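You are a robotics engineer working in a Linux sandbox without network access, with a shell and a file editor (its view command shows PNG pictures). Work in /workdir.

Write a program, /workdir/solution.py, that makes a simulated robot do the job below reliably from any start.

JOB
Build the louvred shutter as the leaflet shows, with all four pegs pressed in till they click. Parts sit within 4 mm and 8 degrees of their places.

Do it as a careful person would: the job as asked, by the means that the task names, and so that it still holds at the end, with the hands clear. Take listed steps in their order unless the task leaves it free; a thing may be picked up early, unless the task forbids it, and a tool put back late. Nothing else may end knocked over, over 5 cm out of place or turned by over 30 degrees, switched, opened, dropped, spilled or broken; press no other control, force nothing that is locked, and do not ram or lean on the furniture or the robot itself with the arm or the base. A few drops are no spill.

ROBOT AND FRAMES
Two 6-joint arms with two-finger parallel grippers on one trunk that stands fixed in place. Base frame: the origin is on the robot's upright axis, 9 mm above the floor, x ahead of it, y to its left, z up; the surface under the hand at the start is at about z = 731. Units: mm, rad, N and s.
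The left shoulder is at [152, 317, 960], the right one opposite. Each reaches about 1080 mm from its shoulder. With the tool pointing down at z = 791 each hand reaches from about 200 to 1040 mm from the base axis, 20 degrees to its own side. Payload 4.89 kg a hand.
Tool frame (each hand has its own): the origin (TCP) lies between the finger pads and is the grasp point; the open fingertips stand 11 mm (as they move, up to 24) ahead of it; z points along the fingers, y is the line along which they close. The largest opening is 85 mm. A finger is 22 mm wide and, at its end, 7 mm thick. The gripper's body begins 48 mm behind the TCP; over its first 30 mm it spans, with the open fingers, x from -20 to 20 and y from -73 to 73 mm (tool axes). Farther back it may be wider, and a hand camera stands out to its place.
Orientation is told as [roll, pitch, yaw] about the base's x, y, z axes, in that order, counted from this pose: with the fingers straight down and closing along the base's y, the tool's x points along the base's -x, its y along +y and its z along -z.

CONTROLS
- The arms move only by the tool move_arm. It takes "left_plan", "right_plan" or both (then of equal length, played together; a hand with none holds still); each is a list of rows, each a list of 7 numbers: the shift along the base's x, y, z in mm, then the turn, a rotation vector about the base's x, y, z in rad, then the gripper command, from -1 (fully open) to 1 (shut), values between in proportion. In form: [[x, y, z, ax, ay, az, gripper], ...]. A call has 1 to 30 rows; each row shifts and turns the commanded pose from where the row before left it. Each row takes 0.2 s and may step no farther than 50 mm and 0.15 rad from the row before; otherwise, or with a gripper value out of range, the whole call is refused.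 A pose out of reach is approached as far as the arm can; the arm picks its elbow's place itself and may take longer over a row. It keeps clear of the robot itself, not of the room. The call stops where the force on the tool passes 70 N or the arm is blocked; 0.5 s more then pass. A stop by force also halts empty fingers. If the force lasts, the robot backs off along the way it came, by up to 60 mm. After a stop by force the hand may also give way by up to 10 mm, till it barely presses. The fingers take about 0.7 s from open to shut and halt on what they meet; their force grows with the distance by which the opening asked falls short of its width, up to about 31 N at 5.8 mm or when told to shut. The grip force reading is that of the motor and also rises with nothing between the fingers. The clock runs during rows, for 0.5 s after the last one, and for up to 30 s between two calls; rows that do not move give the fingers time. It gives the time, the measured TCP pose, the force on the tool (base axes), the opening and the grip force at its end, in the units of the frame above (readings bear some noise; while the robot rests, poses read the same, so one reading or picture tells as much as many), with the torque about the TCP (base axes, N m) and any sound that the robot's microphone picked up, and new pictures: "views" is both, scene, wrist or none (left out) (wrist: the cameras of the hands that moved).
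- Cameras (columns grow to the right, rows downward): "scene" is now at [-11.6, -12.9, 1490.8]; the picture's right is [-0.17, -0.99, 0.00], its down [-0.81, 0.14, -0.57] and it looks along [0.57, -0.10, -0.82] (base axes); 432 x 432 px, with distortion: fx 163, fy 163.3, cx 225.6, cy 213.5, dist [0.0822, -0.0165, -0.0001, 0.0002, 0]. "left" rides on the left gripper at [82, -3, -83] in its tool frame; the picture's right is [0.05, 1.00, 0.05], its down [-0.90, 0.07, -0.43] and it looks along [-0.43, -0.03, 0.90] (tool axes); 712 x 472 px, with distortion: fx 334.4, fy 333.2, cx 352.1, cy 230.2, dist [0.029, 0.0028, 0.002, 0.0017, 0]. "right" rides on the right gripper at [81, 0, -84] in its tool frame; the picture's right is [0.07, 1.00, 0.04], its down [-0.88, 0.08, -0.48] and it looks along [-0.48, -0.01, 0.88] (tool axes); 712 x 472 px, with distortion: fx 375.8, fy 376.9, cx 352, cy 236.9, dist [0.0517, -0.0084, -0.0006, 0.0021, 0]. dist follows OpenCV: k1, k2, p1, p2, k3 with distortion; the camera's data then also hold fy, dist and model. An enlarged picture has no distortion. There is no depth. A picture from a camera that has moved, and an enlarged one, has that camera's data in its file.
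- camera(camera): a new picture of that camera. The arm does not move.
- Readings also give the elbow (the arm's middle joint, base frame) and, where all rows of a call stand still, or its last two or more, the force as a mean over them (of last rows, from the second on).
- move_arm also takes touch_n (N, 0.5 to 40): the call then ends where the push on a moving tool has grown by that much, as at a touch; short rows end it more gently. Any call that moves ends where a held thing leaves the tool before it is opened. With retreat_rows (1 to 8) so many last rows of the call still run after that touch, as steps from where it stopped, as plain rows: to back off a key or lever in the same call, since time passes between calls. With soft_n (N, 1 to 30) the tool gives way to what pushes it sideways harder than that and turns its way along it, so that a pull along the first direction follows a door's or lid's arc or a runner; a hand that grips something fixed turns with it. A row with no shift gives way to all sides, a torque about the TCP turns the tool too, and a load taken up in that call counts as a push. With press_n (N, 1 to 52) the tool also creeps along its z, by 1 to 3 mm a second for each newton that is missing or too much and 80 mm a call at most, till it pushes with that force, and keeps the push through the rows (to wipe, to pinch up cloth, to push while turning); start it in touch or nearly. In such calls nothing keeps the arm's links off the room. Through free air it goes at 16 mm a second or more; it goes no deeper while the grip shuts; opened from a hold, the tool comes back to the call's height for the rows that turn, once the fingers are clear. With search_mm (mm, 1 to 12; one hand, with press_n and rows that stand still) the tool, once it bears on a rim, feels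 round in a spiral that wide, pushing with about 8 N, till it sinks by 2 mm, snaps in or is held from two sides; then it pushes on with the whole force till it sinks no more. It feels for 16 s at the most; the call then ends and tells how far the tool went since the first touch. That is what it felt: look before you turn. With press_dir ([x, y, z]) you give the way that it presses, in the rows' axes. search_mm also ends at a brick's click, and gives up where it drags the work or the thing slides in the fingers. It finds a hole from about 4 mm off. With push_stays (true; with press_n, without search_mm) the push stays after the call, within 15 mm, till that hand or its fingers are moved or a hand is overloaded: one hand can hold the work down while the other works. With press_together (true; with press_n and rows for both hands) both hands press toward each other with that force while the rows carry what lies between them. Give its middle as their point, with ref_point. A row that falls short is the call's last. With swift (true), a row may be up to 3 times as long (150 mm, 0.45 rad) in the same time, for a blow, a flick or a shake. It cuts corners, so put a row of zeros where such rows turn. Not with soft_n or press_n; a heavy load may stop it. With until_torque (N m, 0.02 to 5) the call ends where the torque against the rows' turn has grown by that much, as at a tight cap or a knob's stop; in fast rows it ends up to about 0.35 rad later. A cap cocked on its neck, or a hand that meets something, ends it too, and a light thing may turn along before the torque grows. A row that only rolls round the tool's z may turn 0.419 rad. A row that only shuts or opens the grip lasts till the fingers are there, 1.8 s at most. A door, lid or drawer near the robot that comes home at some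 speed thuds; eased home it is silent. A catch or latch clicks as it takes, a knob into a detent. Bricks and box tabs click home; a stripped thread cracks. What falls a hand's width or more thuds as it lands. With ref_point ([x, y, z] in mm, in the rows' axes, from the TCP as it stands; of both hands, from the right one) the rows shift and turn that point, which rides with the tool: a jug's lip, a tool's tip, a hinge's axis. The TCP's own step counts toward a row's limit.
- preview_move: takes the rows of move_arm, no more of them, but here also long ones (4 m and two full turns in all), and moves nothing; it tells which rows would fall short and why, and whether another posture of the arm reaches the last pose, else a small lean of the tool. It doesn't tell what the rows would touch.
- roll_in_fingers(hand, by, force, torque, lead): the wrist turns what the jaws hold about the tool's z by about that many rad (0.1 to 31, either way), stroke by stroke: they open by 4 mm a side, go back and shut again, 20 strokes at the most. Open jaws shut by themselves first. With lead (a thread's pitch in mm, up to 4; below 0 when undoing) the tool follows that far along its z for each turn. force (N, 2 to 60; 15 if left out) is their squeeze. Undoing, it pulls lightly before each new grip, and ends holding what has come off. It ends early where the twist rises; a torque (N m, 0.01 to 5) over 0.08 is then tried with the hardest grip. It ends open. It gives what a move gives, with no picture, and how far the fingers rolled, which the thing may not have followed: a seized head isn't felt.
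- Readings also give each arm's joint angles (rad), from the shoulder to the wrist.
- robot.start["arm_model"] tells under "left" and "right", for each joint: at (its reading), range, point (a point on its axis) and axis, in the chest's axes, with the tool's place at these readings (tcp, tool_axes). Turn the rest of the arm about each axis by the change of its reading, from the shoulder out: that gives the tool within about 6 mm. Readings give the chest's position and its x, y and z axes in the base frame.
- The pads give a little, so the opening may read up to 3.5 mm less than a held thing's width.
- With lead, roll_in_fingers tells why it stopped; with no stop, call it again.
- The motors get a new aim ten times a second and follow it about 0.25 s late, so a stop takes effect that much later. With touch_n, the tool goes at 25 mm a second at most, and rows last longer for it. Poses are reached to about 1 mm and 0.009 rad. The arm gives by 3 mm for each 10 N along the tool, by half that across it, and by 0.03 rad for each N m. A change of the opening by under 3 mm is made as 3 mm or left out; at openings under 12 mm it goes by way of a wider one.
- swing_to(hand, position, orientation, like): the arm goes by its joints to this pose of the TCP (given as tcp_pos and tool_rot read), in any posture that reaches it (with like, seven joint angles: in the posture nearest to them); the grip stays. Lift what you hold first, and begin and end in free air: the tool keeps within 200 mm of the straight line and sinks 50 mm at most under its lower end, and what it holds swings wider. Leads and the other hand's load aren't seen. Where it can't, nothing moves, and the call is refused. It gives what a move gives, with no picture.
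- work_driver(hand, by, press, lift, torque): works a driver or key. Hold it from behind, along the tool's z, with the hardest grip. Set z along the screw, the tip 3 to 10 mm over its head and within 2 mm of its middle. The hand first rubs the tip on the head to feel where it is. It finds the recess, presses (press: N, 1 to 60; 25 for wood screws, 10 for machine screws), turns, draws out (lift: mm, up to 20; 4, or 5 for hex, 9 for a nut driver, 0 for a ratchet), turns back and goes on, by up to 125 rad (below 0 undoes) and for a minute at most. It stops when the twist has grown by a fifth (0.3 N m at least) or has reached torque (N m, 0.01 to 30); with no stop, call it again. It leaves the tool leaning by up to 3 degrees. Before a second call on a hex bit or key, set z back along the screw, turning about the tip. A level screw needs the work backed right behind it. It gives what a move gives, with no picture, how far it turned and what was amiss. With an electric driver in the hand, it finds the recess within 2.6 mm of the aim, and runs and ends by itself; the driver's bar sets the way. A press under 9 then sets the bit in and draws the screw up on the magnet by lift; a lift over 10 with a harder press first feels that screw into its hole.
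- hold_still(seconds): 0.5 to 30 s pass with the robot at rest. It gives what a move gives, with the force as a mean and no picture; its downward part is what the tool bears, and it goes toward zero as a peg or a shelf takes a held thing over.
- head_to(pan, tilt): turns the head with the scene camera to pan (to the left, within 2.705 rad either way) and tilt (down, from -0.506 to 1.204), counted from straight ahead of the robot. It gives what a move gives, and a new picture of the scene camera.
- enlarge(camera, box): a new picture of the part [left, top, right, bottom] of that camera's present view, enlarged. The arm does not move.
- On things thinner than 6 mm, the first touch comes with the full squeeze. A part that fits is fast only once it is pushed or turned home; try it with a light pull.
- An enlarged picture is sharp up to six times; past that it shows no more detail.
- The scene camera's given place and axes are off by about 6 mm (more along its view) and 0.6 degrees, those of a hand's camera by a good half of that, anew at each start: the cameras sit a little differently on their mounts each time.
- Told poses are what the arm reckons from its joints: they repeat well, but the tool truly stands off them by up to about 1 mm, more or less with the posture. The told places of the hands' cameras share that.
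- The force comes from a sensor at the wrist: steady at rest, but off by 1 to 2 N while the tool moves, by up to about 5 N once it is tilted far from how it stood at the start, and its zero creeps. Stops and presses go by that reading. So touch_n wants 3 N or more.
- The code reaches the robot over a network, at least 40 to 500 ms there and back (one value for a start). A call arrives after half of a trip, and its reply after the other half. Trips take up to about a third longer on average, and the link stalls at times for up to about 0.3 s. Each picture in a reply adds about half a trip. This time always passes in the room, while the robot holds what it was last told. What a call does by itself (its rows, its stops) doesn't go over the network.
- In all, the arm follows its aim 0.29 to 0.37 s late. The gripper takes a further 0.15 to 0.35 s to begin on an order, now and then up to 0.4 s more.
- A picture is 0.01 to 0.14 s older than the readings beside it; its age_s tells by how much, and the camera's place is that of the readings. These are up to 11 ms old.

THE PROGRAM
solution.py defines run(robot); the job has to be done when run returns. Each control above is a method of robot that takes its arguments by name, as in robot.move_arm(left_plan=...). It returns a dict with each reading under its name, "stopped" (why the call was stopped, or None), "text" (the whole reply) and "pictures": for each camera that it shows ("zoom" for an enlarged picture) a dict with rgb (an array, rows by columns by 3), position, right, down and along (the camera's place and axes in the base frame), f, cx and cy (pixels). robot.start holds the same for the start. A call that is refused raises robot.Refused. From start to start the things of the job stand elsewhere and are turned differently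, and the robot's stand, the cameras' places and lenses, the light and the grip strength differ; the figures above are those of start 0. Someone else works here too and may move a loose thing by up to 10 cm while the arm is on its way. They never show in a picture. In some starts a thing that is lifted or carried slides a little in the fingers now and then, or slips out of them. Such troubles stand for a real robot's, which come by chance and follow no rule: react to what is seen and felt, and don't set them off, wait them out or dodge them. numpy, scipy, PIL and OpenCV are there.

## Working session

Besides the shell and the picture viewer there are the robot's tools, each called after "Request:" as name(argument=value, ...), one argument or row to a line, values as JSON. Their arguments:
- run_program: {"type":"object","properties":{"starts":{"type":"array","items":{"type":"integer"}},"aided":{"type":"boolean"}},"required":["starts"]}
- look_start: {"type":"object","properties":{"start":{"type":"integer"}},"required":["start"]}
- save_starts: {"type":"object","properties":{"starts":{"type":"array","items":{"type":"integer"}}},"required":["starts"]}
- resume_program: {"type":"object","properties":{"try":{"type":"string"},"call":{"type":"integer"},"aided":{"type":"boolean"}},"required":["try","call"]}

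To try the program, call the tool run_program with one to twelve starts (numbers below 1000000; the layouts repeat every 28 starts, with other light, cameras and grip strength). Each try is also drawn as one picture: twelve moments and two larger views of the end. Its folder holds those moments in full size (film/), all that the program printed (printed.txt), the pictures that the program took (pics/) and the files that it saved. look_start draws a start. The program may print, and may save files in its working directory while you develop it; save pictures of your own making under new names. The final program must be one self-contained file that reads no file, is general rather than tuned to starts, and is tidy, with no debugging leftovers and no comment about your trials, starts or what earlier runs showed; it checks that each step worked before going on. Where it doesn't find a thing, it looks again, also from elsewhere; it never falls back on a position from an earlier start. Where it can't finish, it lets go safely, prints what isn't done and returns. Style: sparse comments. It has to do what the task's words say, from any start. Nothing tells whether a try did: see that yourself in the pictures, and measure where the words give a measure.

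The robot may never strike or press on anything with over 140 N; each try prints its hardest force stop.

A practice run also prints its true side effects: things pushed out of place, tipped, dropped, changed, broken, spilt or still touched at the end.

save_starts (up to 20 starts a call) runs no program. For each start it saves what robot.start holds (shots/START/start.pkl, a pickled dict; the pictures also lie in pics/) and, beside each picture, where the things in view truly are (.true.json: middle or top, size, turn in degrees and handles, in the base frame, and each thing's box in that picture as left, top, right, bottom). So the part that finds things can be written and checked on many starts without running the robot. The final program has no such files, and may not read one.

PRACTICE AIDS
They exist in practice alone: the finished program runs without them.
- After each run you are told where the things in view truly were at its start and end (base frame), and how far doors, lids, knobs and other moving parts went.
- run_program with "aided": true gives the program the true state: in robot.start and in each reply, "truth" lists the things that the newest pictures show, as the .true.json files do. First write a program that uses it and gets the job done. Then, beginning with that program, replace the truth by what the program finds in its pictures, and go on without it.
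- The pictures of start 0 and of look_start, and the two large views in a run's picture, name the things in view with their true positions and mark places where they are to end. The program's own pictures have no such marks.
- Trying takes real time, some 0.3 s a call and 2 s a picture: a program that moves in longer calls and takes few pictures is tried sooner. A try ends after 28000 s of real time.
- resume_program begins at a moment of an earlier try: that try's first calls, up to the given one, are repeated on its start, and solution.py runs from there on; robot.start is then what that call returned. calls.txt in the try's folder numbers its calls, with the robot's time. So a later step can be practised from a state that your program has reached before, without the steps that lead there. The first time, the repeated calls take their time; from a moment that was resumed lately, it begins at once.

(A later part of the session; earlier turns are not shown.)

```bash
cd /workdir && cat src/75_scout.py; cat dev/debug.py dev/ed.py
```

```text
# ----------------------------------------------------------- finding things

class Scout(Bench):
    def above(self, point, height):
        return np.r_[point[:2], self.table + height]

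    def middle(self, height):
        return self.above((830, 830 * np.sin(self.bearing)), height)

    def over_frame(self, points):
        return (abs(place(inv(self.frame.pose), points)[..., :2]) < (160, 120)).all(-1)

    def of_kind(self, shape):
        return [part for part in self.loose if part.shape is shape]

    def open_seats(self, kind):
        taken = [at(part.pose) for part in self.built if part.shape is kind.shape]
        return [seat for seat in kind.seats if all(length(at(seat) - spot) > 10 for spot in taken)]

    def missing(self, shape):
        return {SLAT: 8, STRIP: 2, PEG: 4}[shape] - sum(part.shape is shape for part in self.parts())

    def note(self, shape, found, least):
        """Keeps the best of some (pose, support) pairs as loose parts."""
        best = distinct(shape, [(support, pose) for pose, support in found if support > least])
        self.loose += [Part(shape, pose) for _, pose in best[:max(self.missing(shape), 0)]]

    def spot_frame(self, views):
        hits = sweep(views, FRAME, headings(self.table, 4, 180), self.middle(45), (260, 600), 7, 1200, 60)
        guesses = [pose @ turn(Z, a) for _, pose in hits[:2] for a in (0, np.pi)]
        return best_fit(views, FRAME, guesses, (15, 15, 10, 0.01, 0.01, 0.05), 12)

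    def find_frame(self):
        """Turns the head till the frame shows."""
        for swing, tilt in ((0, 0.76), (0.4, 0.7), (-0.4, 0.7), (0, 0.95), (0, 0.55)):
            self.bearing = self.robot.start["head pan, tilt"][0] + swing
            self.scene.lens = View(self.robot.head_to(pan=self.bearing, tilt=tilt)["pictures"]["scene"])
            views = self.overview()
            pose, support = self.spot_frame(views)
            if support > 0.45:
                self.frame = Part(FRAME, pose)
                for linkage in (hand.linkage for hand in self.hands):
                    linkage.outmost = max(linkage.outmost, SECTOR + linkage.side * heading(at(pose)))
                return
        raise Setback("the frame was not found")

    def find_leaflet(self):
        behind = at(self.frame.pose) + (230, 0, 130)
        views = [self.scene.zoom(behind, 450)]
        hits = sweep(views, LEAFLET, headings(self.frame.pose[2, 3], 4, 100), behind, 250, 10, 100, 60)
        pose, support = best_fit(views, LEAFLET, [p for _, p in hits[:3]], (20, 20, 2, FIXED, 0.01, 0.06), 20, self.frame.boxes())
        if support > 0.2:
            self.fixtures[LEAFLET] = Part(LEAFLET, pose)

    def calibrate(self, hand):
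        """Learns how the hand's camera truly sits, from views of the frame."""
        sightings, pose = [], flat_pose(at(self.frame.pose), heading(self.frame.pose[:3, 0]))
        for sight, roll in (((0, -0.3, -1), 1.6), ((0.2, 0, -1), 0), ((0.6, 0.3, -1), 0.3), ((0, 0.3, -1), -1.6), ((0.5, 0, -1), -2.7)):
            views = [self.peer(place(pose, RAIL_TOP * Z), 300, sight, roll, [hand]).look()]
            guesses = [p for rise in (-16, 0, 16)
                       for _, p in sweep(views, FRAME, headings(pose[2, 3] + rise, 1.5, 6, heading(pose[:3, 0])),
                                         place(pose, (44 + rise) * Z), 50, 4)[:1]]
            found, support = best_fit(views, FRAME, guesses, (10, 10, 15, 0.01, 0.01, 0.03), 10)
            if support > 0.5:
                sightings.append((views[0], found))
        if len(sightings) < 3:
            raise Setback("the frame did not show in the hand's camera")
        pose, mount, support = adjust_mount(sightings, pose, (30, 30, 30, FIXED, FIXED, 0.05), (3, 3, 6, 0.008, 0.008, 0.008))
        if support < 0.2:
            raise Setback("the views of the frame disagree")
        self.frame.pose, self.table, hand.camera.mount = pose, pose[2, 3], mount

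    def survey(self):
        self.find_frame()
        self.find_leaflet()
        for hand in self.hands:
            self.calibrate(hand)
        views = self.overview()
        seen, support = self.spot_frame(views)
        if support < 0.4 or length(at(seen) - at(self.frame.pose)) > 60:
            raise Setback("the cameras disagree about the frame")
        self.scene.mount = adjust_mount([(v, seen) for v in views], self.frame.pose, np.full(6, FIXED), (6, 6, 12, 0.012, 0.012, 0.012))[1]
        for view in views:
            view.pose = nudged(view.told, self.scene.mount)
        self.find_leaflet()
        self.spot_strips(views)

    def fit_frame(self, views, guess, play, covered=()):
        others = self.boxes(self.frame, *self.built) + [box for hand in self.hands for box in hand.carried()] + list(covered)
        return fit(views, dressed(self.built), guess, (play, play, 1, 0.002, 0.002, play / 150), 2 * play, others)

    def view_frame(self, spot=0, distance=290, sight=-Z, hands=None):
        """Looks down on the frame, which may have been moved. Gives the views and the frame's pose in them."""
        thought, whole = self.frame.pose, not self.open_seats(SLATS)
        view = self.peer(place(thought, (spot, 0, 70)), distance, thought[:3, :3] @ sight, None, hands, whole * thought[:3, 0]).look()
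        covered = [STRIP.boxes[0].moved(thought @ seat) for seat in self.open_seats(STRIPS) if whole]
        shape, (pose, support) = dressed(self.built), self.fit_frame([view], thought, 3, covered)
        if support < 0.8:
            hits = sweep([view], shape, headings(self.table, 3, 150, heading(thought[:3, 0])), self.above(at(thought), 45), 130, 5)
            guesses = [hit @ shift(x * X) for _, hit in hits[:2] for x in (0, -30, 30, -60, 60)]
            moved = [self.fit_frame([view], guess, 3, covered) for guess in guesses]
            pose, support = ranked([view], shape, [(pose, support), *(pair for pair in moved if pair[1] > support + 0.06)])[0]
        if support < 0.45:
            raise Setback("the frame is not where it was")
        self.frame.pose = flat_pose(self.above(at(pose), 0), heading(pose[:3, 0]))
        return [view], pose

    def check_frame(self, views):
        """The frame's pose as a laden hand's views have it. They show little of it, so they only refine what is known."""
        pose, support = self.fit_frame(views, self.frame.pose, 1.5)
        if support > 0.52 and length(at(pose) - at(self.frame.pose)) < 3:
            return pose
        if not self.setbacks or support < 0.4 - 0.1 * self.setbacks:
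            raise Setback("the frame does not show where it was")
        return self.frame.pose

    def find_board(self, views, shape, near, guesses=()):
        known = self.fixtures.get(shape)
        others = self.boxes(known)

        def likeliest(poses):
            return ranked(views, shape, [fit(views, shape, pose, (5, 5, 0.5, FIXED, FIXED, 0.03), 5, others) for pose in poses], others)[0]

        hits = sweep(views, shape, headings(self.table, 3), self.above(near, 20), 130, 3, 260, 8, others)
        pose, support = likeliest([*guesses, *(pose for _, pose in hits[:6]), known.pose if known else shift(self.above(near, 0))])
        if support > 0.3 and shape is RACK:
            pose, support = likeliest(pose @ shift(np.outer(range(-45, 46, 9), X)))
        if support > 0.5:
            self.fixtures.setdefault(shape, Part(shape, pose)).pose = pose
        return support > 0.5

    def spot_strips(self, views):
        others = self.boxes(self.fixtures.get(TRAY))
        hits = distinct(STRIP, sweep(views, STRIP, headings(self.table + 24, 3, 180), self.middle(30), (300, 800), 4, 600, 25, others))
        self.note(STRIP, [fit(views, STRIP, pose, (6, 4, 3, 0.1, 0.01, 0.03), 6, others) for _, pose in hits[:6]], 0.5)
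        near = [self.fixtures[TRAY]] if TRAY in self.fixtures else self.of_kind(STRIP)
        if near:
            self.find_board(views, TRAY, np.mean([at(part.pose) for part in near], 0))

    def check_tray(self, views):
        """Notes just where the tray is and where pegs stand on it, since the fingers pass close to them."""
        if TRAY in self.fixtures and self.find_board(views, TRAY, at(self.fixtures[TRAY].pose)):
            self.forget(PEG)
            centre, others = self.above(at(self.fixtures[TRAY].pose), 43), self.boxes()
            hits = sweep(views, KNOB, [shift(self.above(0 * X, 31))], centre, 130, 1.5, 260, 10, others)
            self.note(PEG, [fit(views, KNOB, pose, (2, 2, 1, 0.01, 0.01, FIXED), 3, others) for _, pose in hits[:10]], 0.65)

    def spot_slats(self, near):
        centre = self.above(near, 35)
        views, others = [self.peer(centre + 25 * Z, 305).look()], self.boxes(self.fixtures.get(RACK))
        hits = distinct(SLAT, sweep(views, SLAT, headings(self.table + 30, 3, 180), centre, 200, 3, 80, 15, others))
        guesses = [pose for _, pose in hits if not self.over_frame(at(pose))][:12]
        if self.setbacks and guesses:
            views.append(self.peer(centre + 25 * Z, 305, self.rng.choice((-0.3, 0.3)) * guesses[0][:3, 0] - Z).look())
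        lengthwise, spread = shift(np.outer((0, -9, 9, -18, 18, -27, 27), Y)), (4, 6, 0.3, 0.003, 0.03, 0.04)
        self.note(SLAT, [best_fit(views, SLAT, pose @ lengthwise, spread, 5, others, 0.7) for pose in guesses], 0.52)
        racked = [part.pose for part in self.of_kind(SLAT)]
        rows = [flat_pose(self.above(np.mean(at(np.array(racked)), 0), 0), heading(pose[:3, 0])) for pose in racked[:1]]
        self.find_board(views, RACK, centre, [row @ shift(x * X) for row in rows for x in range(-126, 127, 18)])

    def rested(self, views, shape, pose, support, others):
        """The pose of a slat or strip made level on the nearest surface, if the views allow that."""
        normal = np.round(0.7 * pose[2, :3])
        rise = min(self.table + SURFACES + abs(normal) @ shape.boxes[0].half - pose[2, 3], key=abs)
        if length(pose[2, :3] - normal) > 0.2 or abs(rise) > 2.5 or abs(pose[2, :3] @ shape.ends[0]) > 0.04:
            return pose
        level = stepped(pose, rise * Z, np.cross(pose[:3, :3] @ normal, Z))
        level, level_support = fit(views, shape, level, sliding(shape, normal, 3, FIXED, FIXED), 4, others)
        return level if level_support > 0.75 * support else pose

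    def stray(self, views, shape, near):
        """The pose of a slat or strip that lies near a place in any way, or None."""
        others = self.boxes()
        known = [box for part in self.parts() if part.shape.colour is shape.colour for box in part.boxes()]
        guesses = fill_silhouettes(views, shape, self.above(near, 0), known, others, self.rng)
        flat, on_edge = turn(shape.ends[0], (np.pi / 2, 0) if shape is SLAT else (0, np.pi / 2))
        for (height, stance), view in itertools.product(((6, flat), (26, flat), (48, flat), (20, on_edge)), views[::2]):
            hits = sweep([view], STRIP_ON_EDGE if shape is STRIP and stance is on_edge else shape,
                         headings(self.table + height, 3, 180) @ stance, self.above(near, height), 150, 4, 300, 25, others)
            guesses += [pose for _, pose in hits[:1]]
        found = [fit(views, shape, pose, (5, 5, 5, 0.1, 0.1, 0.1), 9, others) for pose in guesses]
        for pose, support in ranked(views, shape, found, others):
            hull = place(pose, shape.hull)
            if support > 0.4 and np.mean([view.sees(hull, others) for view in views]) > 0.25 \
                    and all(box.distance(at(pose)) > 2 for part in self.of_kind(shape) for box in part.boxes()) \
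                    and clearance(hull[None], np.zeros(len(hull)), self.obstacles())[0] > (-14 if shape is SLAT else -3):
                return self.rested(views, shape, pose, support, others)
        return None

    def hunt(self, shape, near):
        sights = np.array(((0.6, 0, -1), (0, 0.5, -1), (0, 0, -1), (0, -0.5, -1), (-0.65, 0, -1))) @ self.frame.pose[:3, :3].T
        views = [self.peer(self.above(near, 60), 290, sight).look() for sight in sights]
        while self.missing(shape) > 0 and (pose := self.stray(views, shape, near)) is not None:
            self.loose.append(Part(shape, pose))

    def hunt_through(self, shape, places):
        tried = []
        for near in places:
            if self.missing(shape) > 0 and all(length((near - other)[:2]) > 90 for other in tried):
                tried.append(near)
                with contextlib.suppress(OutOfSight):
                    self.hunt(shape, near)

    def losses(self, shape):
        """Where parts that are now missed were let fall or last seen."""
        known = [at(part.pose) for part in self.parts() if part.shape is shape]
        unmatched = [at(part.pose) for part in self.doubted.get(shape, ()) if all(length(at(part.pose) - spot) > 10 for spot in known)]
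        return [hand.lost_at for hand in self.hands if hand.lost_at is not None] + unmatched

    def find_slats(self):
        views = self.overview()
        if RACK in self.fixtures:
            self.spot_slats(at(self.fixtures[RACK].pose))
        for near in patches(views, teal, self.middle(35), (330, 800), self.boxes())[:2]:
            if not self.of_kind(SLAT) and not self.over_frame(near):
                self.spot_slats(near)
        blots = patches(views, teal, self.middle(20), (330, 800), self.boxes())
        self.hunt_through(SLAT, [*self.losses(SLAT), *blots[:3], at(self.frame.pose)])

    def find_strips(self):
        views = self.overview()
        count = len(self.loose)
        self.spot_strips(views)
        self.loose, spotted = self.loose[:count], self.loose[count:]
        for strip in spotted:
            close = [self.peer(self.above(at(strip.pose), 55), 270, side * strip.pose[:3, 1] - Z).look() for side in (-0.35, 0.35)]
            ray = unit(at(strip.pose) - at(views[0].pose))
            guesses = [shift(k * ray) @ strip.pose @ turn(X, roll) for k in (0, -12, 12, 24) for roll in (0, -0.4, 0.4)]
            self.note(STRIP, [best_fit(close, STRIP, guesses, (5, 5, 5, 0.2, 0.03, 0.03), 8, self.boxes())], 0.62)
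            self.check_tray(close)
        blots = patches(views, white, self.middle(20), (250, 700), self.boxes())
        self.hunt_through(STRIP, [*self.losses(STRIP), *(at(strip.pose) for strip in spotted), at(self.frame.pose), *blots[:3]])

    def could_be_peg(self, views, pose, others):
        seen = [Match(view, KNOB, pose, 1, others).sought / max(Match(view, KNOB, pose, 1).sought, 1) for view in views]
        colours = np.array([view.sample(view.project(level_grid(head(pose), 4, 1))) for view in views])
        return np.mean(seen) > 0.45 and np.mean(colours[..., 0] > colours[..., 1]) > 0.6 \
            and place(pose, PEG.hull)[:, 2].min() > self.table - 4.5 and all(box.distance(head(pose)) > 3 for box in others)

    def confirm_peg(self, point):
        others = self.boxes()
        views = [self.peer(point, 230).zoom(point, 55)]
        pose, merit = peg_close_up(views[0], point, 25, others)
        if merit < 0.4:
            return
        ray, lying = unit(at(pose) - at(views[0].pose)), pose[2, 2] < 0.7
        aside = unit(np.cross(pose[:3, 2], Z)) if lying else X
        views.append(self.peer(head(pose), 230, ray + np.copysign(0.6, aside[0]) * aside).zoom(at(pose), 55))
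        on_its_head = shift(head(pose) + head(np.eye(4))) @ DOWN
        found = [best_fit(views, PEG, shift(np.outer(range(-36, 49, 6), ray)) @ stance, (6, 6, 6, tilt, tilt, FIXED), 4, others)
                 for stance, tilt in [(pose, 0.25), (on_its_head, 0.02)][:2 - lying]]
        for pose, support in sorted(found, key=lambda f: -f[1]):
            if support > 0.5 and self.could_be_peg(views, pose, others):
                across, axis = (X, pose[2, 2] * Z) if abs(pose[2, 2]) > 0.985 else (Z, pose[:3, 2])
                self.loose.append(Part(PEG, axes_pose(at(pose), across, axis)))
                return

    def peg_views(self, home):
        """Yields pictures in which to look for pegs, with the area of each, the likeliest first."""
        for near in *(hand.lost_at for hand in self.hands if hand.lost_at is not None), home:
            with contextlib.suppress(OutOfSight):
                yield [self.peer(self.above(near, 60), 290).look()], near, 250
        yield self.overview(), self.middle(0), (330, 800)
        spots = place(flat_pose(self.above(at(self.frame.pose), 60), self.bearing), grid((-190, 0, 190), range(-690, 700, 230), (0,)))
        for near in sorted(spots, key=lambda spot: length(spot - home)):
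            with contextlib.suppress(OutOfSight):
                yield [self.peer(near, 220).look()], near, 160

    def find_pegs(self):
        home, hints, tried = at(self.fixtures.get(TRAY, self.frame).pose), [], []

        def promise(hint):
            merit, point, _ = hint
            return merit * (1 - length(point - home) / 4000) * 0.7 ** sum(length((point - spot)[:2]) < 15 for spot in self.barren)

        def follow(least, most):
            for _, point, eye in sorted((hint for hint in hints if promise(hint) > least), key=promise, reverse=True):
                known = [box for part in self.parts() if part.shape is PEG for box in part.boxes()]
                beyond, missing = point + 50 * unit(point - eye), self.missing(PEG)
                fresh = all(length((point - other)[:2]) > 12 for other in tried) and not hidden(beyond[None], eye, known, 2)[0]
                if fresh and most and missing > 0:
                    most -= 1
                    tried.append(point)
                    with contextlib.suppress(OutOfSight):
                        self.confirm_peg(point)
                    self.barren += [point] * (self.missing(PEG) == missing)

        hints += [(1, head(part.pose), head(part.pose) + Z) for part in self.doubted.get(PEG, ())]
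        for views, centre, half in self.peg_views(home):
            eye, others = at(views[0].pose), self.boxes()
            hints += [(merit, head(pose), eye) for merit, pose in peg_hints(views, self.table, centre, half, others)]
            hints += [(merit, point, eye) for view in views for merit, point in specks(view, self.above(centre, 12), half, others)]
            follow(0.2, 6)
            if self.missing(PEG) <= 0:
                return
        follow(0.05, 25)

    def forget(self, shape):
        self.doubted[shape] = self.of_kind(shape) or self.doubted.get(shape, ())
        self.loose = [part for part in self.loose if part.shape is not shape]

    def find(self, shape):
        {SLAT: self.find_slats, STRIP: self.find_strips, PEG: self.find_pegs}[shape]()
        for hand in self.hands if self.missing(shape) <= 0 else ():
            hand.lost_at = None




import time as _time, pickle as _pickle, traceback as _tb, sys as _sys
np.set_printoptions(precision=1,suppress=True,linewidth=220)
_f=open('log.txt','w'); _t0=_time.time(); _S=dict(n=0,clock=0,job=None,pic=0,truth=None,depth=0)
def LOG(*a): print(f"[{_S['n']} {_S['clock']:.0f}s r{_time.time()-_t0:.0f}]",*a,file=_f,flush=True)
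_NAMES={id(v):k for k,v in list(globals().items()) if isinstance(v,(Solid,Turned))}
def _pose(T): return f"{at(T)} r{np.degrees(Rotation.from_matrix(T[:3,:3]).as_rotvec())}"
class _Spy:
    def __init__(s,r): s._r=r; s.start=r.start; s.Refused=r.Refused
    def __getattr__(s,name):
        f=getattr(s._r,name)
        def call(**k):
            rep=f(**k); _S['n']+=1; _S['clock']=rep.get('clock',_S['clock'])
            if 'truth' in rep and rep.get('pictures'): _S['truth']=rep['truth']
            odd=[l for l in rep['text'].split('\n') if not l.startswith(('clock','left','right','chest','head','stopped'))] if name=='move_arm' else []
            if rep.get('stopped') or odd:
                h='left' if 'left_plan' in k else 'right'
                LOG('  !',h,(rep.get('stopped') or '').replace('the force on the tool changed by as much as was asked; the commanded pose now lies on the row\'s line, as far along as the tool got','touch')[:200],odd or '','F',rep.get(h+'_contact_force'),'op',rep.get(h+'_opening'))
            return rep
        return call
_fit=fit
_WHO=set(Job.__dict__)|set(Scout.__dict__)
def fit(views,shape,pose,spread,reach=6,others=()):
    P,sup=_fit(views,shape,pose,spread,reach,others); who=_sys._getframe(1).f_code.co_name
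    if who in _WHO and not who.startswith('spot_'): _note(who,views,shape,pose,P,sup,others); _S['sup']=sup; _S['P0']=pose
    return P,sup
_best=best_fit
def best_fit(views,shape,poses,spread,reach,others=(),*a):
    poses=list(poses); P,sup=_best(views,shape,poses,spread,reach,others,*a); who=_sys._getframe(1).f_code.co_name
    if P is not None and who in _WHO and who!='spot_slats': _note(who,views,shape,poses[0],P,sup,others)
    return P,sup
def _pack(v): return dict(v.__dict__,image=cv2.imencode('.jpg',v.image.astype(np.uint8),[1,97,cv2.IMWRITE_JPEG_SAMPLING_FACTOR,0x111111])[1].tobytes(),blinds=[(b.pose,b.half) for b in v.blinds])
def _note(who,views,shape,pose,P,sup,others):
    nm=_NAMES.get(id(shape),'WORK'); tr=''
    c=[t for t in _S['truth'] or [] if t['name'].endswith(nm.lower())]
    if c: tr='true '+str(min((place(inv(P),np.array(t['centre'])) for t in c),key=length))
    if who in('calibrate','spot_frame','find_leaflet','find_board') and sup>.5: return
    LOG('  fit',who,nm,f'{sup:.2f}','d',_pose(inv(pose)@P),tr); j=_S['job']
    _pickle.dump(dict(who=who,shape=nm,views=[_pack(v) for v in views],pose=pose,P=P,sup=sup,others=[(b.pose,b.half) for b in others],truth=_S['truth'],table=j.table,
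        parts=[(_NAMES[id(p.shape)],p.pose) for p in j.parts()],built=[(_NAMES[id(p.shape)],p.pose) for p in j.built],hands=[(h.pose,h.opening,h.hold if h.load else None) for h in j.hands]),open(f"f{_S['n']:03d}_{who}.pkl",'wb'))
def _wrap(cls,name,after):
    f=getattr(cls,name,None)
    if not f: return
    def g(self,*a,**k):
        try: r=f(self,*a,**k)
        except (Setback,_S['Refused']) as e:
            if not getattr(e,'told',0): LOG('SETBACK' if not isinstance(e,OutOfSight) else 'unseen',name,e); e.told=1
            raise
        t=after(self,r,*a,**k)
        if t is not None: LOG(name,t)
        return r
    setattr(cls,name,g)
def _feel(h,r,T,*a,**k):
    j=_S['job']; return f"left {at(T)-at(h.pose)} F{h.force}"+(f" load {at(inv(j.frame.pose)@h.pose@h.hold)}" if h.load else '')
def _tilt(T): return f'tilt {np.degrees(np.arccos(-T[2,2])):.0f} cam {T[:3,0]}'
_wrap(Hand,'feel',_feel)
_wrap(Hand,'play',lambda h,r,*a,**k:f"PRESS {at(h.pose)} F{h.force} op {h.opening} "+str({q:r[q] for q in r if not q.startswith(('left','right','chest','head','text','truth','pictures','clock'))}) if 'press_n' in k else None)
_wrap(Hand,'jaws',lambda h,r,o:f'{h.name} {o:.0f} -> {h.opening} at {at(h.pose)} {_tilt(h.pose)}')
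_wrap(Bench,'__init__',lambda j,r,*a:_S.update(job=j))
_wrap(Job,'survey',lambda j,r:f"{_pose(j.frame.pose)} loose {[_NAMES[id(p.shape)][:2] for p in j.loose]} {[_NAMES[id(k)] for k in j.fixtures]}")
_wrap(Job,'find',lambda j,r,sh:f"{_NAMES[id(sh)]} missing {j.missing(sh)} "+' '.join(str(at(p.pose).round().astype(int)) for p in j.of_kind(sh)))
_wrap(Job,'plan_pick',lambda j,r,kind,seats:f"{r[0].name} {at(r[1].pose)} grasp {r[2]} {at(kind.grasps[r[2]])} w{kind.widths[r[2]]} {_tilt(r[1].pose@kind.grasps[r[2]])}")
_wrap(Job,'plan_handover',lambda j,r,*a:f"{_pose(r[0])} {r[1:]}")
_wrap(Job,'fill',lambda j,r:f"DONE {len(j.built)}")
_wrap(Job,'haul',lambda j,r,p,m:f"{_NAMES[id(p.shape)]} {m} -> {j.hauled[p]}")
def _stray(j,r,views,shape,near):
    P=r if r is not None else shift(j.above(near,0)); _note('stray',views,shape,shift(j.above(near,0)),P,_fit(views,shape,P,np.full(6,1e-3),1.2,j.boxes())[1],j.boxes()); return 'none' if r is None else _pose(r)
_wrap(Job,'stray',_stray)
for _n in('travel','grip','peer','pick','bring','regroup','withdraw'): _wrap(Job,_n,lambda *a,**k:None)
_run=run
def run(robot):
    _S['Refused']=robot.Refused
    try: _run(_Spy(robot))
    except Exception: LOG(_tb.format_exc()); print('EXC',_tb.format_exc()[-150:])
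    LOG('end')
_wrap(Job,'drag',lambda j,r,k,p:f"{r} to {at(p.pose)}")
import glob
def sub(f,a,b,n=1):
    f=glob.glob(f'/workdir/src/{f}*')[0] if f.isdigit() else f
    s=open(f).read(); assert a in s,(f,a); open(f,'w').write(s.replace(a,b,n))
def method(f,name,new):
    """replace a def (method or function) by name"""
    import re
    f=glob.glob(f'/workdir/src/{f}*')[0] if f.isdigit() else f
    s=open(f).read(); m=re.search(r'^( *)def '+name+r'\(.*?\n(?=\n*(?:\1(?! )\S|\S|\Z))',s,re.S|re.M); assert m,name
    open(f,'w').write(s[:m.start()]+new.lstrip('\n')+s[m.end():] if new else s[:m.start()]+s[m.end():].lstrip('\n'))
```

```bash
cd /workdir && sed -n 60,174p src/40_shapes.py; grep -n "def best_fit" -A14 src/50_seeing.py; grep -n "def ranked" -A14 src/50_seeing.py; grep -n "def sliding" -A8 src/50_seeing.py
```

```text
        core, self.rounding = Box(box.pose, box.half - rounding), rounding
        super().__init__([box], colour, [face_rim(core, s * up, spacing) for up in (X, Y, Z) for s in (-1, 1)])

    def outline(self, eye):
        p, along, out = np.swapaxes(self.edges, 0, 1)
        away = unit(np.cross(along, eye - p))
        last_seen = (((eye - p) * np.cross(out, along)).sum(-1) > 0) & (((eye - p) * out).sum(-1) <= 0)
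        return np.stack([p + self.rounding * away, along, away], 1)[last_seen]


class Turned:
    """A round shape about z, made of convex pieces given as (height, radius) lists."""

    ends = ()

    def __init__(self, pieces, spacing):
        spokes = turn(Z, np.arange(40) * np.pi / 20)[:, :3, 0]
        self.clouds = [np.concatenate([z * Z + r * spokes for z, r in piece]) for piece in pieces]
        self.boxes = [Box.between(c.min(0), c.max(0)) for c in self.clouds]
        self.hull = np.concatenate(self.clouds)[::10]
        self.colour, self.spacing = reddish, spacing

    def outline(self, eye):
        axes = axes_pose(eye, (0.3, 0.5, 0.8), -eye)[:3, :3]

        def flat(points):
            q = (points - eye) @ axes
            return (q[:, :2] / q[:, 2:] * length(eye)).astype(np.float32)

        rings = [c[cv2.convexHull(flat(c), returnPoints=False)[:, 0]] for c in self.clouds]
        rows = []
        for ring in rings:
            closed = np.concatenate([ring, ring[:1]])
            run = np.r_[0, np.cumsum(length(np.diff(flat(closed), axis=0)))]
            marks = np.arange(0, run[-1], self.spacing)
            k = np.searchsorted(run, marks, "right") - 1
            along = closed[k + 1] - closed[k]
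            p = closed[k] + along * ((marks - run[k]) / (run[k + 1] - run[k]))[:, None]
            out = unit(np.cross(unit(along), eye - p))
            out *= np.sign((out * (p - ring.mean(0))).sum(-1, keepdims=True))
            clear = np.ones(len(p), bool)
            for other in map(flat, rings):
                side, to = np.roll(other, -1, 0) - other, flat(p + 0.5 * out)[:, None] - other
                left = side[:, 0] * to[..., 1] > side[:, 1] * to[..., 0]
                clear &= left.any(1) & ~left.all(1)
            rows.append(np.stack([p, np.cross(out, unit(eye - p)), out], 1)[clear])
        return np.concatenate(rows)


def both_sides(low, high, mirror):
    return [Box.between(low, high), Box.between(np.multiply(low, mirror), np.multiply(high, mirror))]


def frame_shape():
    boxes = (both_sides((136, -120, 0), (160, 120, 46), (-1, 1, 1))
             + both_sides((-136, 76, 0), (136, 116.5, RAIL_TOP), (1, -1, 1))
             + both_sides((-136, 116.5, 0), (136, 120, 46), (1, -1, 1)))
    teeth = [(seat[0, 3] + x, y, RAIL_TOP) for seat in SLAT_SEATS for x, y in ((6.7, 76), (6.7, 89), (19.3, 89), (19.3, 76))]
    side = np.array([(-136, 76, RAIL_TOP), *teeth, (136, 76, RAIL_TOP)])
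    window = rim([*side, *side[::-1] * (1, -1, 1)], 6)
    window[abs(window[:, 0, 0]) > 135.9, 0, 2] = 46
    outer = face_rim(Box.between((-160, -120, 0), (160, 120, 46)), Z, 6)
    return Solid(boxes, white, [window, outer, *map(hole_rim, HOLES)])


def strip_shapes():
    """A strip that lies flat, one on edge, and one on the frame, where it is white on white but for its holes."""
    box = Box(np.eye(4), (135, 20, 6))
    holes = [hole_rim(np.array((x, 0, 6 * s)), s) for x in (-100, 100) for s in (-1, 1)]
    faces = [face_rim(box, up, 5) for up in (Z, -Z, Y, -Y)]
    return (Solid([box], white, rims) for rims in (faces[:2] + holes, faces + holes, holes[1::2]))


def board_shape(boxes, holes=()):
    return Solid(boxes, None, [*(face_rim(box, Z, 6) for box in boxes), *map(hole_rim, holes)])


SLOT_LEAN = np.radians(35)
RAIL_TOP = 42
HOLES = grid((-100, 100), (-96, 96), (RAIL_TOP,))
SLAT_SEATS = [shift((30 * k - 105, 0, 23.3)) @ turn(Y, SLOT_LEAN) for k in range(8)]
STRIP_SEATS = [shift((0, y, 48)) for y in (-96, 96)]

FRAME = frame_shape()
STRIP, STRIP_ON_EDGE, LAID_STRIP = strip_shapes()
SLAT = Slab(Box(np.eye(4), (3, 88, 20)), teal, 1.6, 4)
STRIP.ends, STRIP_ON_EDGE.ends, SLAT.ends = (X, -X), (X, -X), (Y, -Y)
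PEG_STEM, PEG_HEAD = ((-19, 2), (-15, 3.85), (5, 3.85)), ((5, 8), (16.5, 8), (19, 6))
PEG, KNOB = Turned([PEG_STEM, PEG_HEAD], 1.5), Turned([PEG_HEAD], 1.5)
LEAFLET = Slab(Box(shift(4 * Z) @ turn(Y, 0.48) @ shift(148.5 * Z), (0.9, 210, 148.5)), white, 0, 12)
RACK = board_shape([Box.between((-139, -105, 0), (139, 105, 10)), *both_sides((-139, 62, 10), (139, 74, 24), (1, -1, 1))])
TRAY = board_shape([Box.between((-100, -145, 0), (100, 145, 10)), Box.between((40, -110, 10), (70, 110, 36)),
                    *both_sides((-85, 53, 10), (15, 63, 18), (1, -1, 1))], grid((55,), (-90, -30, 30, 90), (36,)))
SURFACES = np.array((0, 10, 18, 24, 50))


class Part:
    def __init__(self, shape, pose):
        self.shape, self.pose = shape, pose

    def boxes(self):
        return [box.moved(self.pose) for box in self.shape.boxes]


def head(peg):
    return place(peg, 11 * Z)


def dressed(built):
    """The frame's shape with the parts that are in it."""
    strips = [np.concatenate([place(part.pose, LAID_STRIP.edges[:, :1]), LAID_STRIP.edges[:, 1:] @ part.pose[:3, :3].T], 1)
              for part in built if part.shape is STRIP]
    return Solid(FRAME.boxes + [box for part in built for box in part.boxes()], white, [FRAME.edges, *strips])


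167:def best_fit(views, shape, poses, spread, reach, others=(), enough=1):
168-    best = None, -1.0
169-    for pose in poses:
170-        best = max(fit(views, shape, pose, spread, reach, others), best, key=lambda found: found[1])
171-        if best[1] > enough:
172-            break
173-    return best
174-
175-
176-def adjust_mount(sightings, frame, frame_spread, mount_spread):
177-    """The frame pose and the camera's correction that explain all (view, fitted pose) pairs, and the least support."""
178-    matches = [Match(view, FRAME, pose, 1.2) for view, pose in sightings]
179-    spread = np.r_[frame_spread, mount_spread]
180-    x = np.zeros(12)
181-    for softness in (200, 6, 3):
142:def ranked(views, shape, found, others=()):
143-    """Some (pose, support) pairs, the likeliest first. A pose that shows little of the shape counts for less."""
144-    def merit(pose, support):
145-        return support * np.sqrt(sum(Match(view, shape, pose, 1.2, others).agreeing(pose).sum() for view in views))
146-
147-    return sorted(found, key=lambda pair: -merit(*pair))
148-
149-
150-def sliding(shape, normal, play, wobble=0.6, rise=0.6):
151-    """The spread of a shape that can slide and turn on a plane, given by its normal in the shape's axes."""
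152-    across = abs(normal) > 0.7
153-    levers = length(np.cross(np.eye(3)[:, None], shape.hull)).max(1)
154-    spread = np.r_[np.where(across, rise, play), np.where(across, play, wobble) / levers]
155-    return spread * (1, 1, 1, 1, 1, FIXED if shape is PEG else 1)
156-
150:def sliding(shape, normal, play, wobble=0.6, rise=0.6):
151-    """The spread of a shape that can slide and turn on a plane, given by its normal in the shape's axes."""
152-    across = abs(normal) > 0.7
153-    levers = length(np.cross(np.eye(3)[:, None], shape.hull)).max(1)
154-    spread = np.r_[np.where(across, rise, play), np.where(across, play, wobble) / levers]
155-    return spread * (1, 1, 1, 1, 1, FIXED if shape is PEG else 1)
156-
157-
158-def distinct(shape, found):
```

```bash
cd /workdir && ls runs | grep 023_409; grep -n "DONE\|SETBACK" runs/023_409*/log.txt 2>/dev/null | tail -14; ls -d runs/*409*; cat dev/lg.sh
```

```text
runs/023_start409
#!/bin/bash
# lg.sh run_start 'sed ranges'
sed -n "$2" runs/${1/_/_start}/log.txt | grep -v "stopped in row [0-9]* ([a-z ]*): touch\|fit_frame WORK [01].[089]\|jaws [a-z]* [1-9]\|fit stray [A-Z]* 0.[0-3]\|stray none\|check_tray\|confirm_peg PEG 0.[0-4]" | sed 's/ [0-9]*s r[0-9]*\]/]/; s/  */ /g' | cut -c1-130 | grep -v "feel left \[[ -]*[01]\.[0-9 ] *[ -]*[01]\.[0-9 ] *[ -]*[01]\.[0-9 ]*\]"
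```

```bash
cd /workdir && ls runs/023_start409 | head -5; grep -c "" runs/023_start409/log.txt; grep -n "DONE\|SETBACK" runs/023_start409/log.txt | tail -14; grep -n "insert_peg\|sitting LAID" runs/023_start*/log.txt | cut -c6-150 | sed 's/ [0-9]*s r[0-9]*\]/]/; s/  */ /g' | awk '{print $1,$4,$6,$8,$9,$10,$11}' | head -90 | column -c 200
```

```text
calls.txt
f047_close_in.pkl
f052_check_hold.pkl
f054_check_hold.pkl
f054_fit_frame.pkl
466
202:[267 483s r682] fill DONE 9
217:[287 516s r727] fill DONE 10
251:[348 649s r947] fill DONE 11
272:[376 708s r1082] fill DONE 12
280:[388 733s r1134] SETBACK bring the frame does not show where it was
297:[407 767s r1194] SETBACK fill the peg does not sit in its place
352:[604 1132s r1842] SETBACK fill the peg did not click
363:[616 1154s r1904] SETBACK fill the peg did not click
374:[628 1180s r1970] SETBACK fill the peg did not click
385:[640 1202s r2031] SETBACK fill the peg did not click
395:[652 1228s r2095] SETBACK fill the peg did not click
406:[664 1255s r2161] SETBACK fill the peg did not click
437:[710 1344s r2363] fill DONE 13
465:[750 1443s r2558] fill DONE 14bash: column: command not found
```

```bash
cd /workdir && grep "insert_peg\|sitting LAID" runs/023_start*/log.txt | sed 's/runs.023_start//; s/.log.txt:\[/ /; s/ [0-9]*s r[0-9]*\]//; s/  */ /g; s/ fit / /; s/ true.*//; s/ STRIP//; s/ LAID_STRIP//' | cut -c1-70 | head -44; dev/lg.sh 023_409 '272,300p'
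```

```text
337 629 sitting 0.51 d [3.7 1.5 0. ] r[-0. -0. -0.8] 
337 663 sitting 0.90 d [0.3 0.5 0.3] r[-0. 0. 0.2] 
337 676 sitting 0.48 d [-3.7 -4.9 0.2] r[-0. -0.1 0.7] 
337 699 sitting 0.46 d [-3.5 -1.8 -0. ] r[ 0. 0. -1.] 
337 724 sitting 0.47 d [-4. -5.1 0.2] r[-0. -0.1 0.5] 
337 774 sitting 0.89 d [0.7 0.6 0.3] r[ 0. -0. -0.1] 
337 806 insert_peg 0.77 d [-0.3 -0. 0.1] r[-0.1 0.1 -0. ]
337 834 insert_peg 0.53 d [-0.2 0. 0.1] r[ 0.2 -0. 0.1] 
337 862 insert_peg 0.93 d [-0.1 0. 0. ] r[ 0.2 -0. 0.1]
337 948 insert_peg 0.85 d [-0.1 0.1 0. ] r[ 0. 0. -0.]
394 234 sitting 0.46 d [-4.3 1.7 -0. ] r[-0. 0. 1.] 
394 269 sitting 0.96 d [-0.3 0.1 0.4] r[-0. -0. -0.] 
394 302 sitting 0.99 d [-0.2 -0.9 0.2] r[ 0. -0. 0.2] 
394 370 insert_peg 0.92 d [0. 0.3 0.1] r[0.2 0. 0. ]
394 408 insert_peg 0.82 d [-0.2 -0. 0.1] r[ 0.2 0. -0. ]
394 436 insert_peg 0.81 d [-0.1 0.2 0. ] r[-0. -0. 0.1]
394 465 insert_peg 0.32 d [-0. 0.7 0.6] r[ 1.9 -0.1 0.5]
394 525 insert_peg 0.71 d [0.1 0.2 0.3] r[ 0.9 -0. -0.2]
395 239 sitting 0.41 d [-2.8 4.5 -0.2] r[ 0. 0.1 -0.8] 
395 273 sitting 0.99 d [0.2 1.2 0.3] r[-0. -0. -0.2] 
395 294 sitting 0.99 d [-0. 0.2 0.3] r[ 0. 0. -0.3] 
395 485 insert_peg 0.91 d [0.1 0.4 0.1] r[-0.3 0. -0.1]
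395 691 insert_peg 0.93 d [-0.1 0.2 0.1] r[0.1 0. 0. ]
402 340 sitting 0.39 d [-2.6 1.7 -0.4] r[-0. 0.2 0.9] 
402 373 sitting 0.98 d [ 0.6 -0.5 0.4] r[ 0. -0. -0.1] 
402 393 sitting 1.00 d [-0.3 -0.4 -0. ] r[ 0. -0. 0.3] 
402 429 insert_peg 0.77 d [-0.2 0.2 0.1] r[ 0.2 0. -0. ]
402 486 insert_peg 0.86 d [0. 0.2 0.3] r[ 0.1 -0. 0. ]
402 514 insert_peg 0.90 d [-0.4 0.1 -0.1] r[0.1 0. 0.1]
402 541 insert_peg 0.00 d [0. 0. 0.] r[-0. 0. -0.]
404 277 sitting 0.61 d [-2.6 1.4 -0.4] r[-0. 0.2 0.9] 
404 310 sitting 0.97 d [ 0.8 -0.2 0.3] r[ 0. -0. 0.2] 
404 330 sitting 0.98 d [-0.6 0.3 0.1] r[-0. 0. -0.2] 
404 370 insert_peg 0.84 d [-0.2 0. 0.1] r[ 0.3 0. -0. ]
404 400 insert_peg 0.82 d [-0.2 0.1 0.2] r[0.7 0.1 0.1]
404 429 insert_peg 0.95 d [-0.4 0. 0.1] r[ 0.4 0. -0.1]
404 488 insert_peg 0.66 d [0.5 0.1 0.1] r[ 0.4 -0.2 0.2]
405 268 sitting 0.33 d [-4. 1.5 0. ] r[0. 0. 0.8] 
405 301 sitting 0.98 d [-0.2 0. 0.3] r[ 0. -0. -0.3] 
405 316 sitting 0.28 d [ 2.1 -4.7 -0.1] r[-0. -0. -0.7] 
405 345 sitting 0.97 d [0.1 0.8 0.3] r[-0. -0. -0.1] 
405 438 insert_peg 0.92 d [0.1 0.2 0.1] r[-0. 0. -0.]
405 481 insert_peg 0.96 d [-0.5 -0.5 -0.1] r[ 0.6 -0. 0. ]
405 508 insert_peg 0.25 d [-0. -0. -0.] r[-0. 0. 0.]
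[376] fill DONE 12
[376] plan_pick left [824.7 457.3 757.7] grasp 30 [19.7 0. 19.7] w16 tilt 35 cam [-0.3 0.8 0.6]
[380] fit close_in PEG 0.95 d [-0.5 0.1 1. ] r[-0.1 0.9 -0. ] true [ 0.9 -0.3 -0.6]
[383] jaws left 0 -> 15.7 at [831.5 437.4 777. ] tilt 34 cam [-0.3 0.8 0.6]
[385] fit check_hold PEG 0.97 d [ 0.6 -0.1 -0.4] r[-0.1 1.3 -0. ] true [ 0.2 -0.5 -0.1]
[387] fit check_hold PEG 0.95 d [ 0.2 -0. -0.3] r[ 0.1 1.6 -0. ] true [-0.2 -0.4 0.7]
[388] fit fit_frame WORK 0.43 d [ 1. 1.5 -1.4] r[0. 0. 0.5] 
[388] SETBACK bring the frame does not show where it was
[390] fit fit_frame WORK 0.64 d [-0.2 -0.3 -1.5] r[-0. -0. 0.] 
[390] fit fit_frame WORK 0.79 d [42.8 0.5 0.5] r[-0. -0. 0.] 
[391] fit check_hold PEG 0.95 d [ 0.5 -0.1 0.2] r[ 0.1 0.3 -0. ] true [ 0.7 -0.2 -0.7]
[393] fit measure_hold PEG 0.96 d [11. -0.1 -5.4] r[ -0.2 -22.3 -0.1] true [ 0.5 1. -0. ]
[393] fit measure_hold PEG 0.95 d [ 0.8 -0. 0. ] r[-0. 4. -0.] true [-0.3 1. -0.1]
[393] fit measure_hold PEG 0.93 d [-0.1 0. 0. ] r[ 0. -0.6 0. ] true [-0.2 1. -0.1]
[396] fit check_hold PEG 0.98 d [-0.3 0.4 0.2] r[ 0.5 2. -0. ] true [-1.4 -0.3 0.2]
[397] fit fit_frame WORK 0.14 d [-1.3 0. -0.2] r[ 0. -0. -0.1] 
[398] fit insert_peg STRIP 0.12 d [-0.5 0.1 0.2] r[-0.3 -0.1 0. ] true [-40.4 3.5 -0.4]
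[401] feel left [-0.3 -0.3 -3.9] F[ 2.4 -0.7 1.6] load [100. -95.5 64.9]
[405] fit fit_frame WORK 0.32 d [-2.6 0.3 0.5] r[-0. -0. -0.1] 
[405] fit fit_frame WORK 0.78 d [ 3.7 -3. -0.5] r[ 0. -0. -0.1] 
[407] fit sitting PEG 0.29 d [-0. 0.2 -0.8] r[-0.1 0. -0. ] true [42.8 0.6 16.9]
[407] SETBACK fill the peg does not sit in its place
[409] fit fit_frame WORK 0.76 d [-0.3 -0.1 -1.3] r[-0. -0. 0.1] 
[409] fit fit_frame WORK 0.76 d [-0.4 -0.1 -1.4] r[-0. -0. 0.1] 
[411] fit fit_frame WORK 0.70 d [-0. -0. -1.5] r[-0. -0. -0.] 
```

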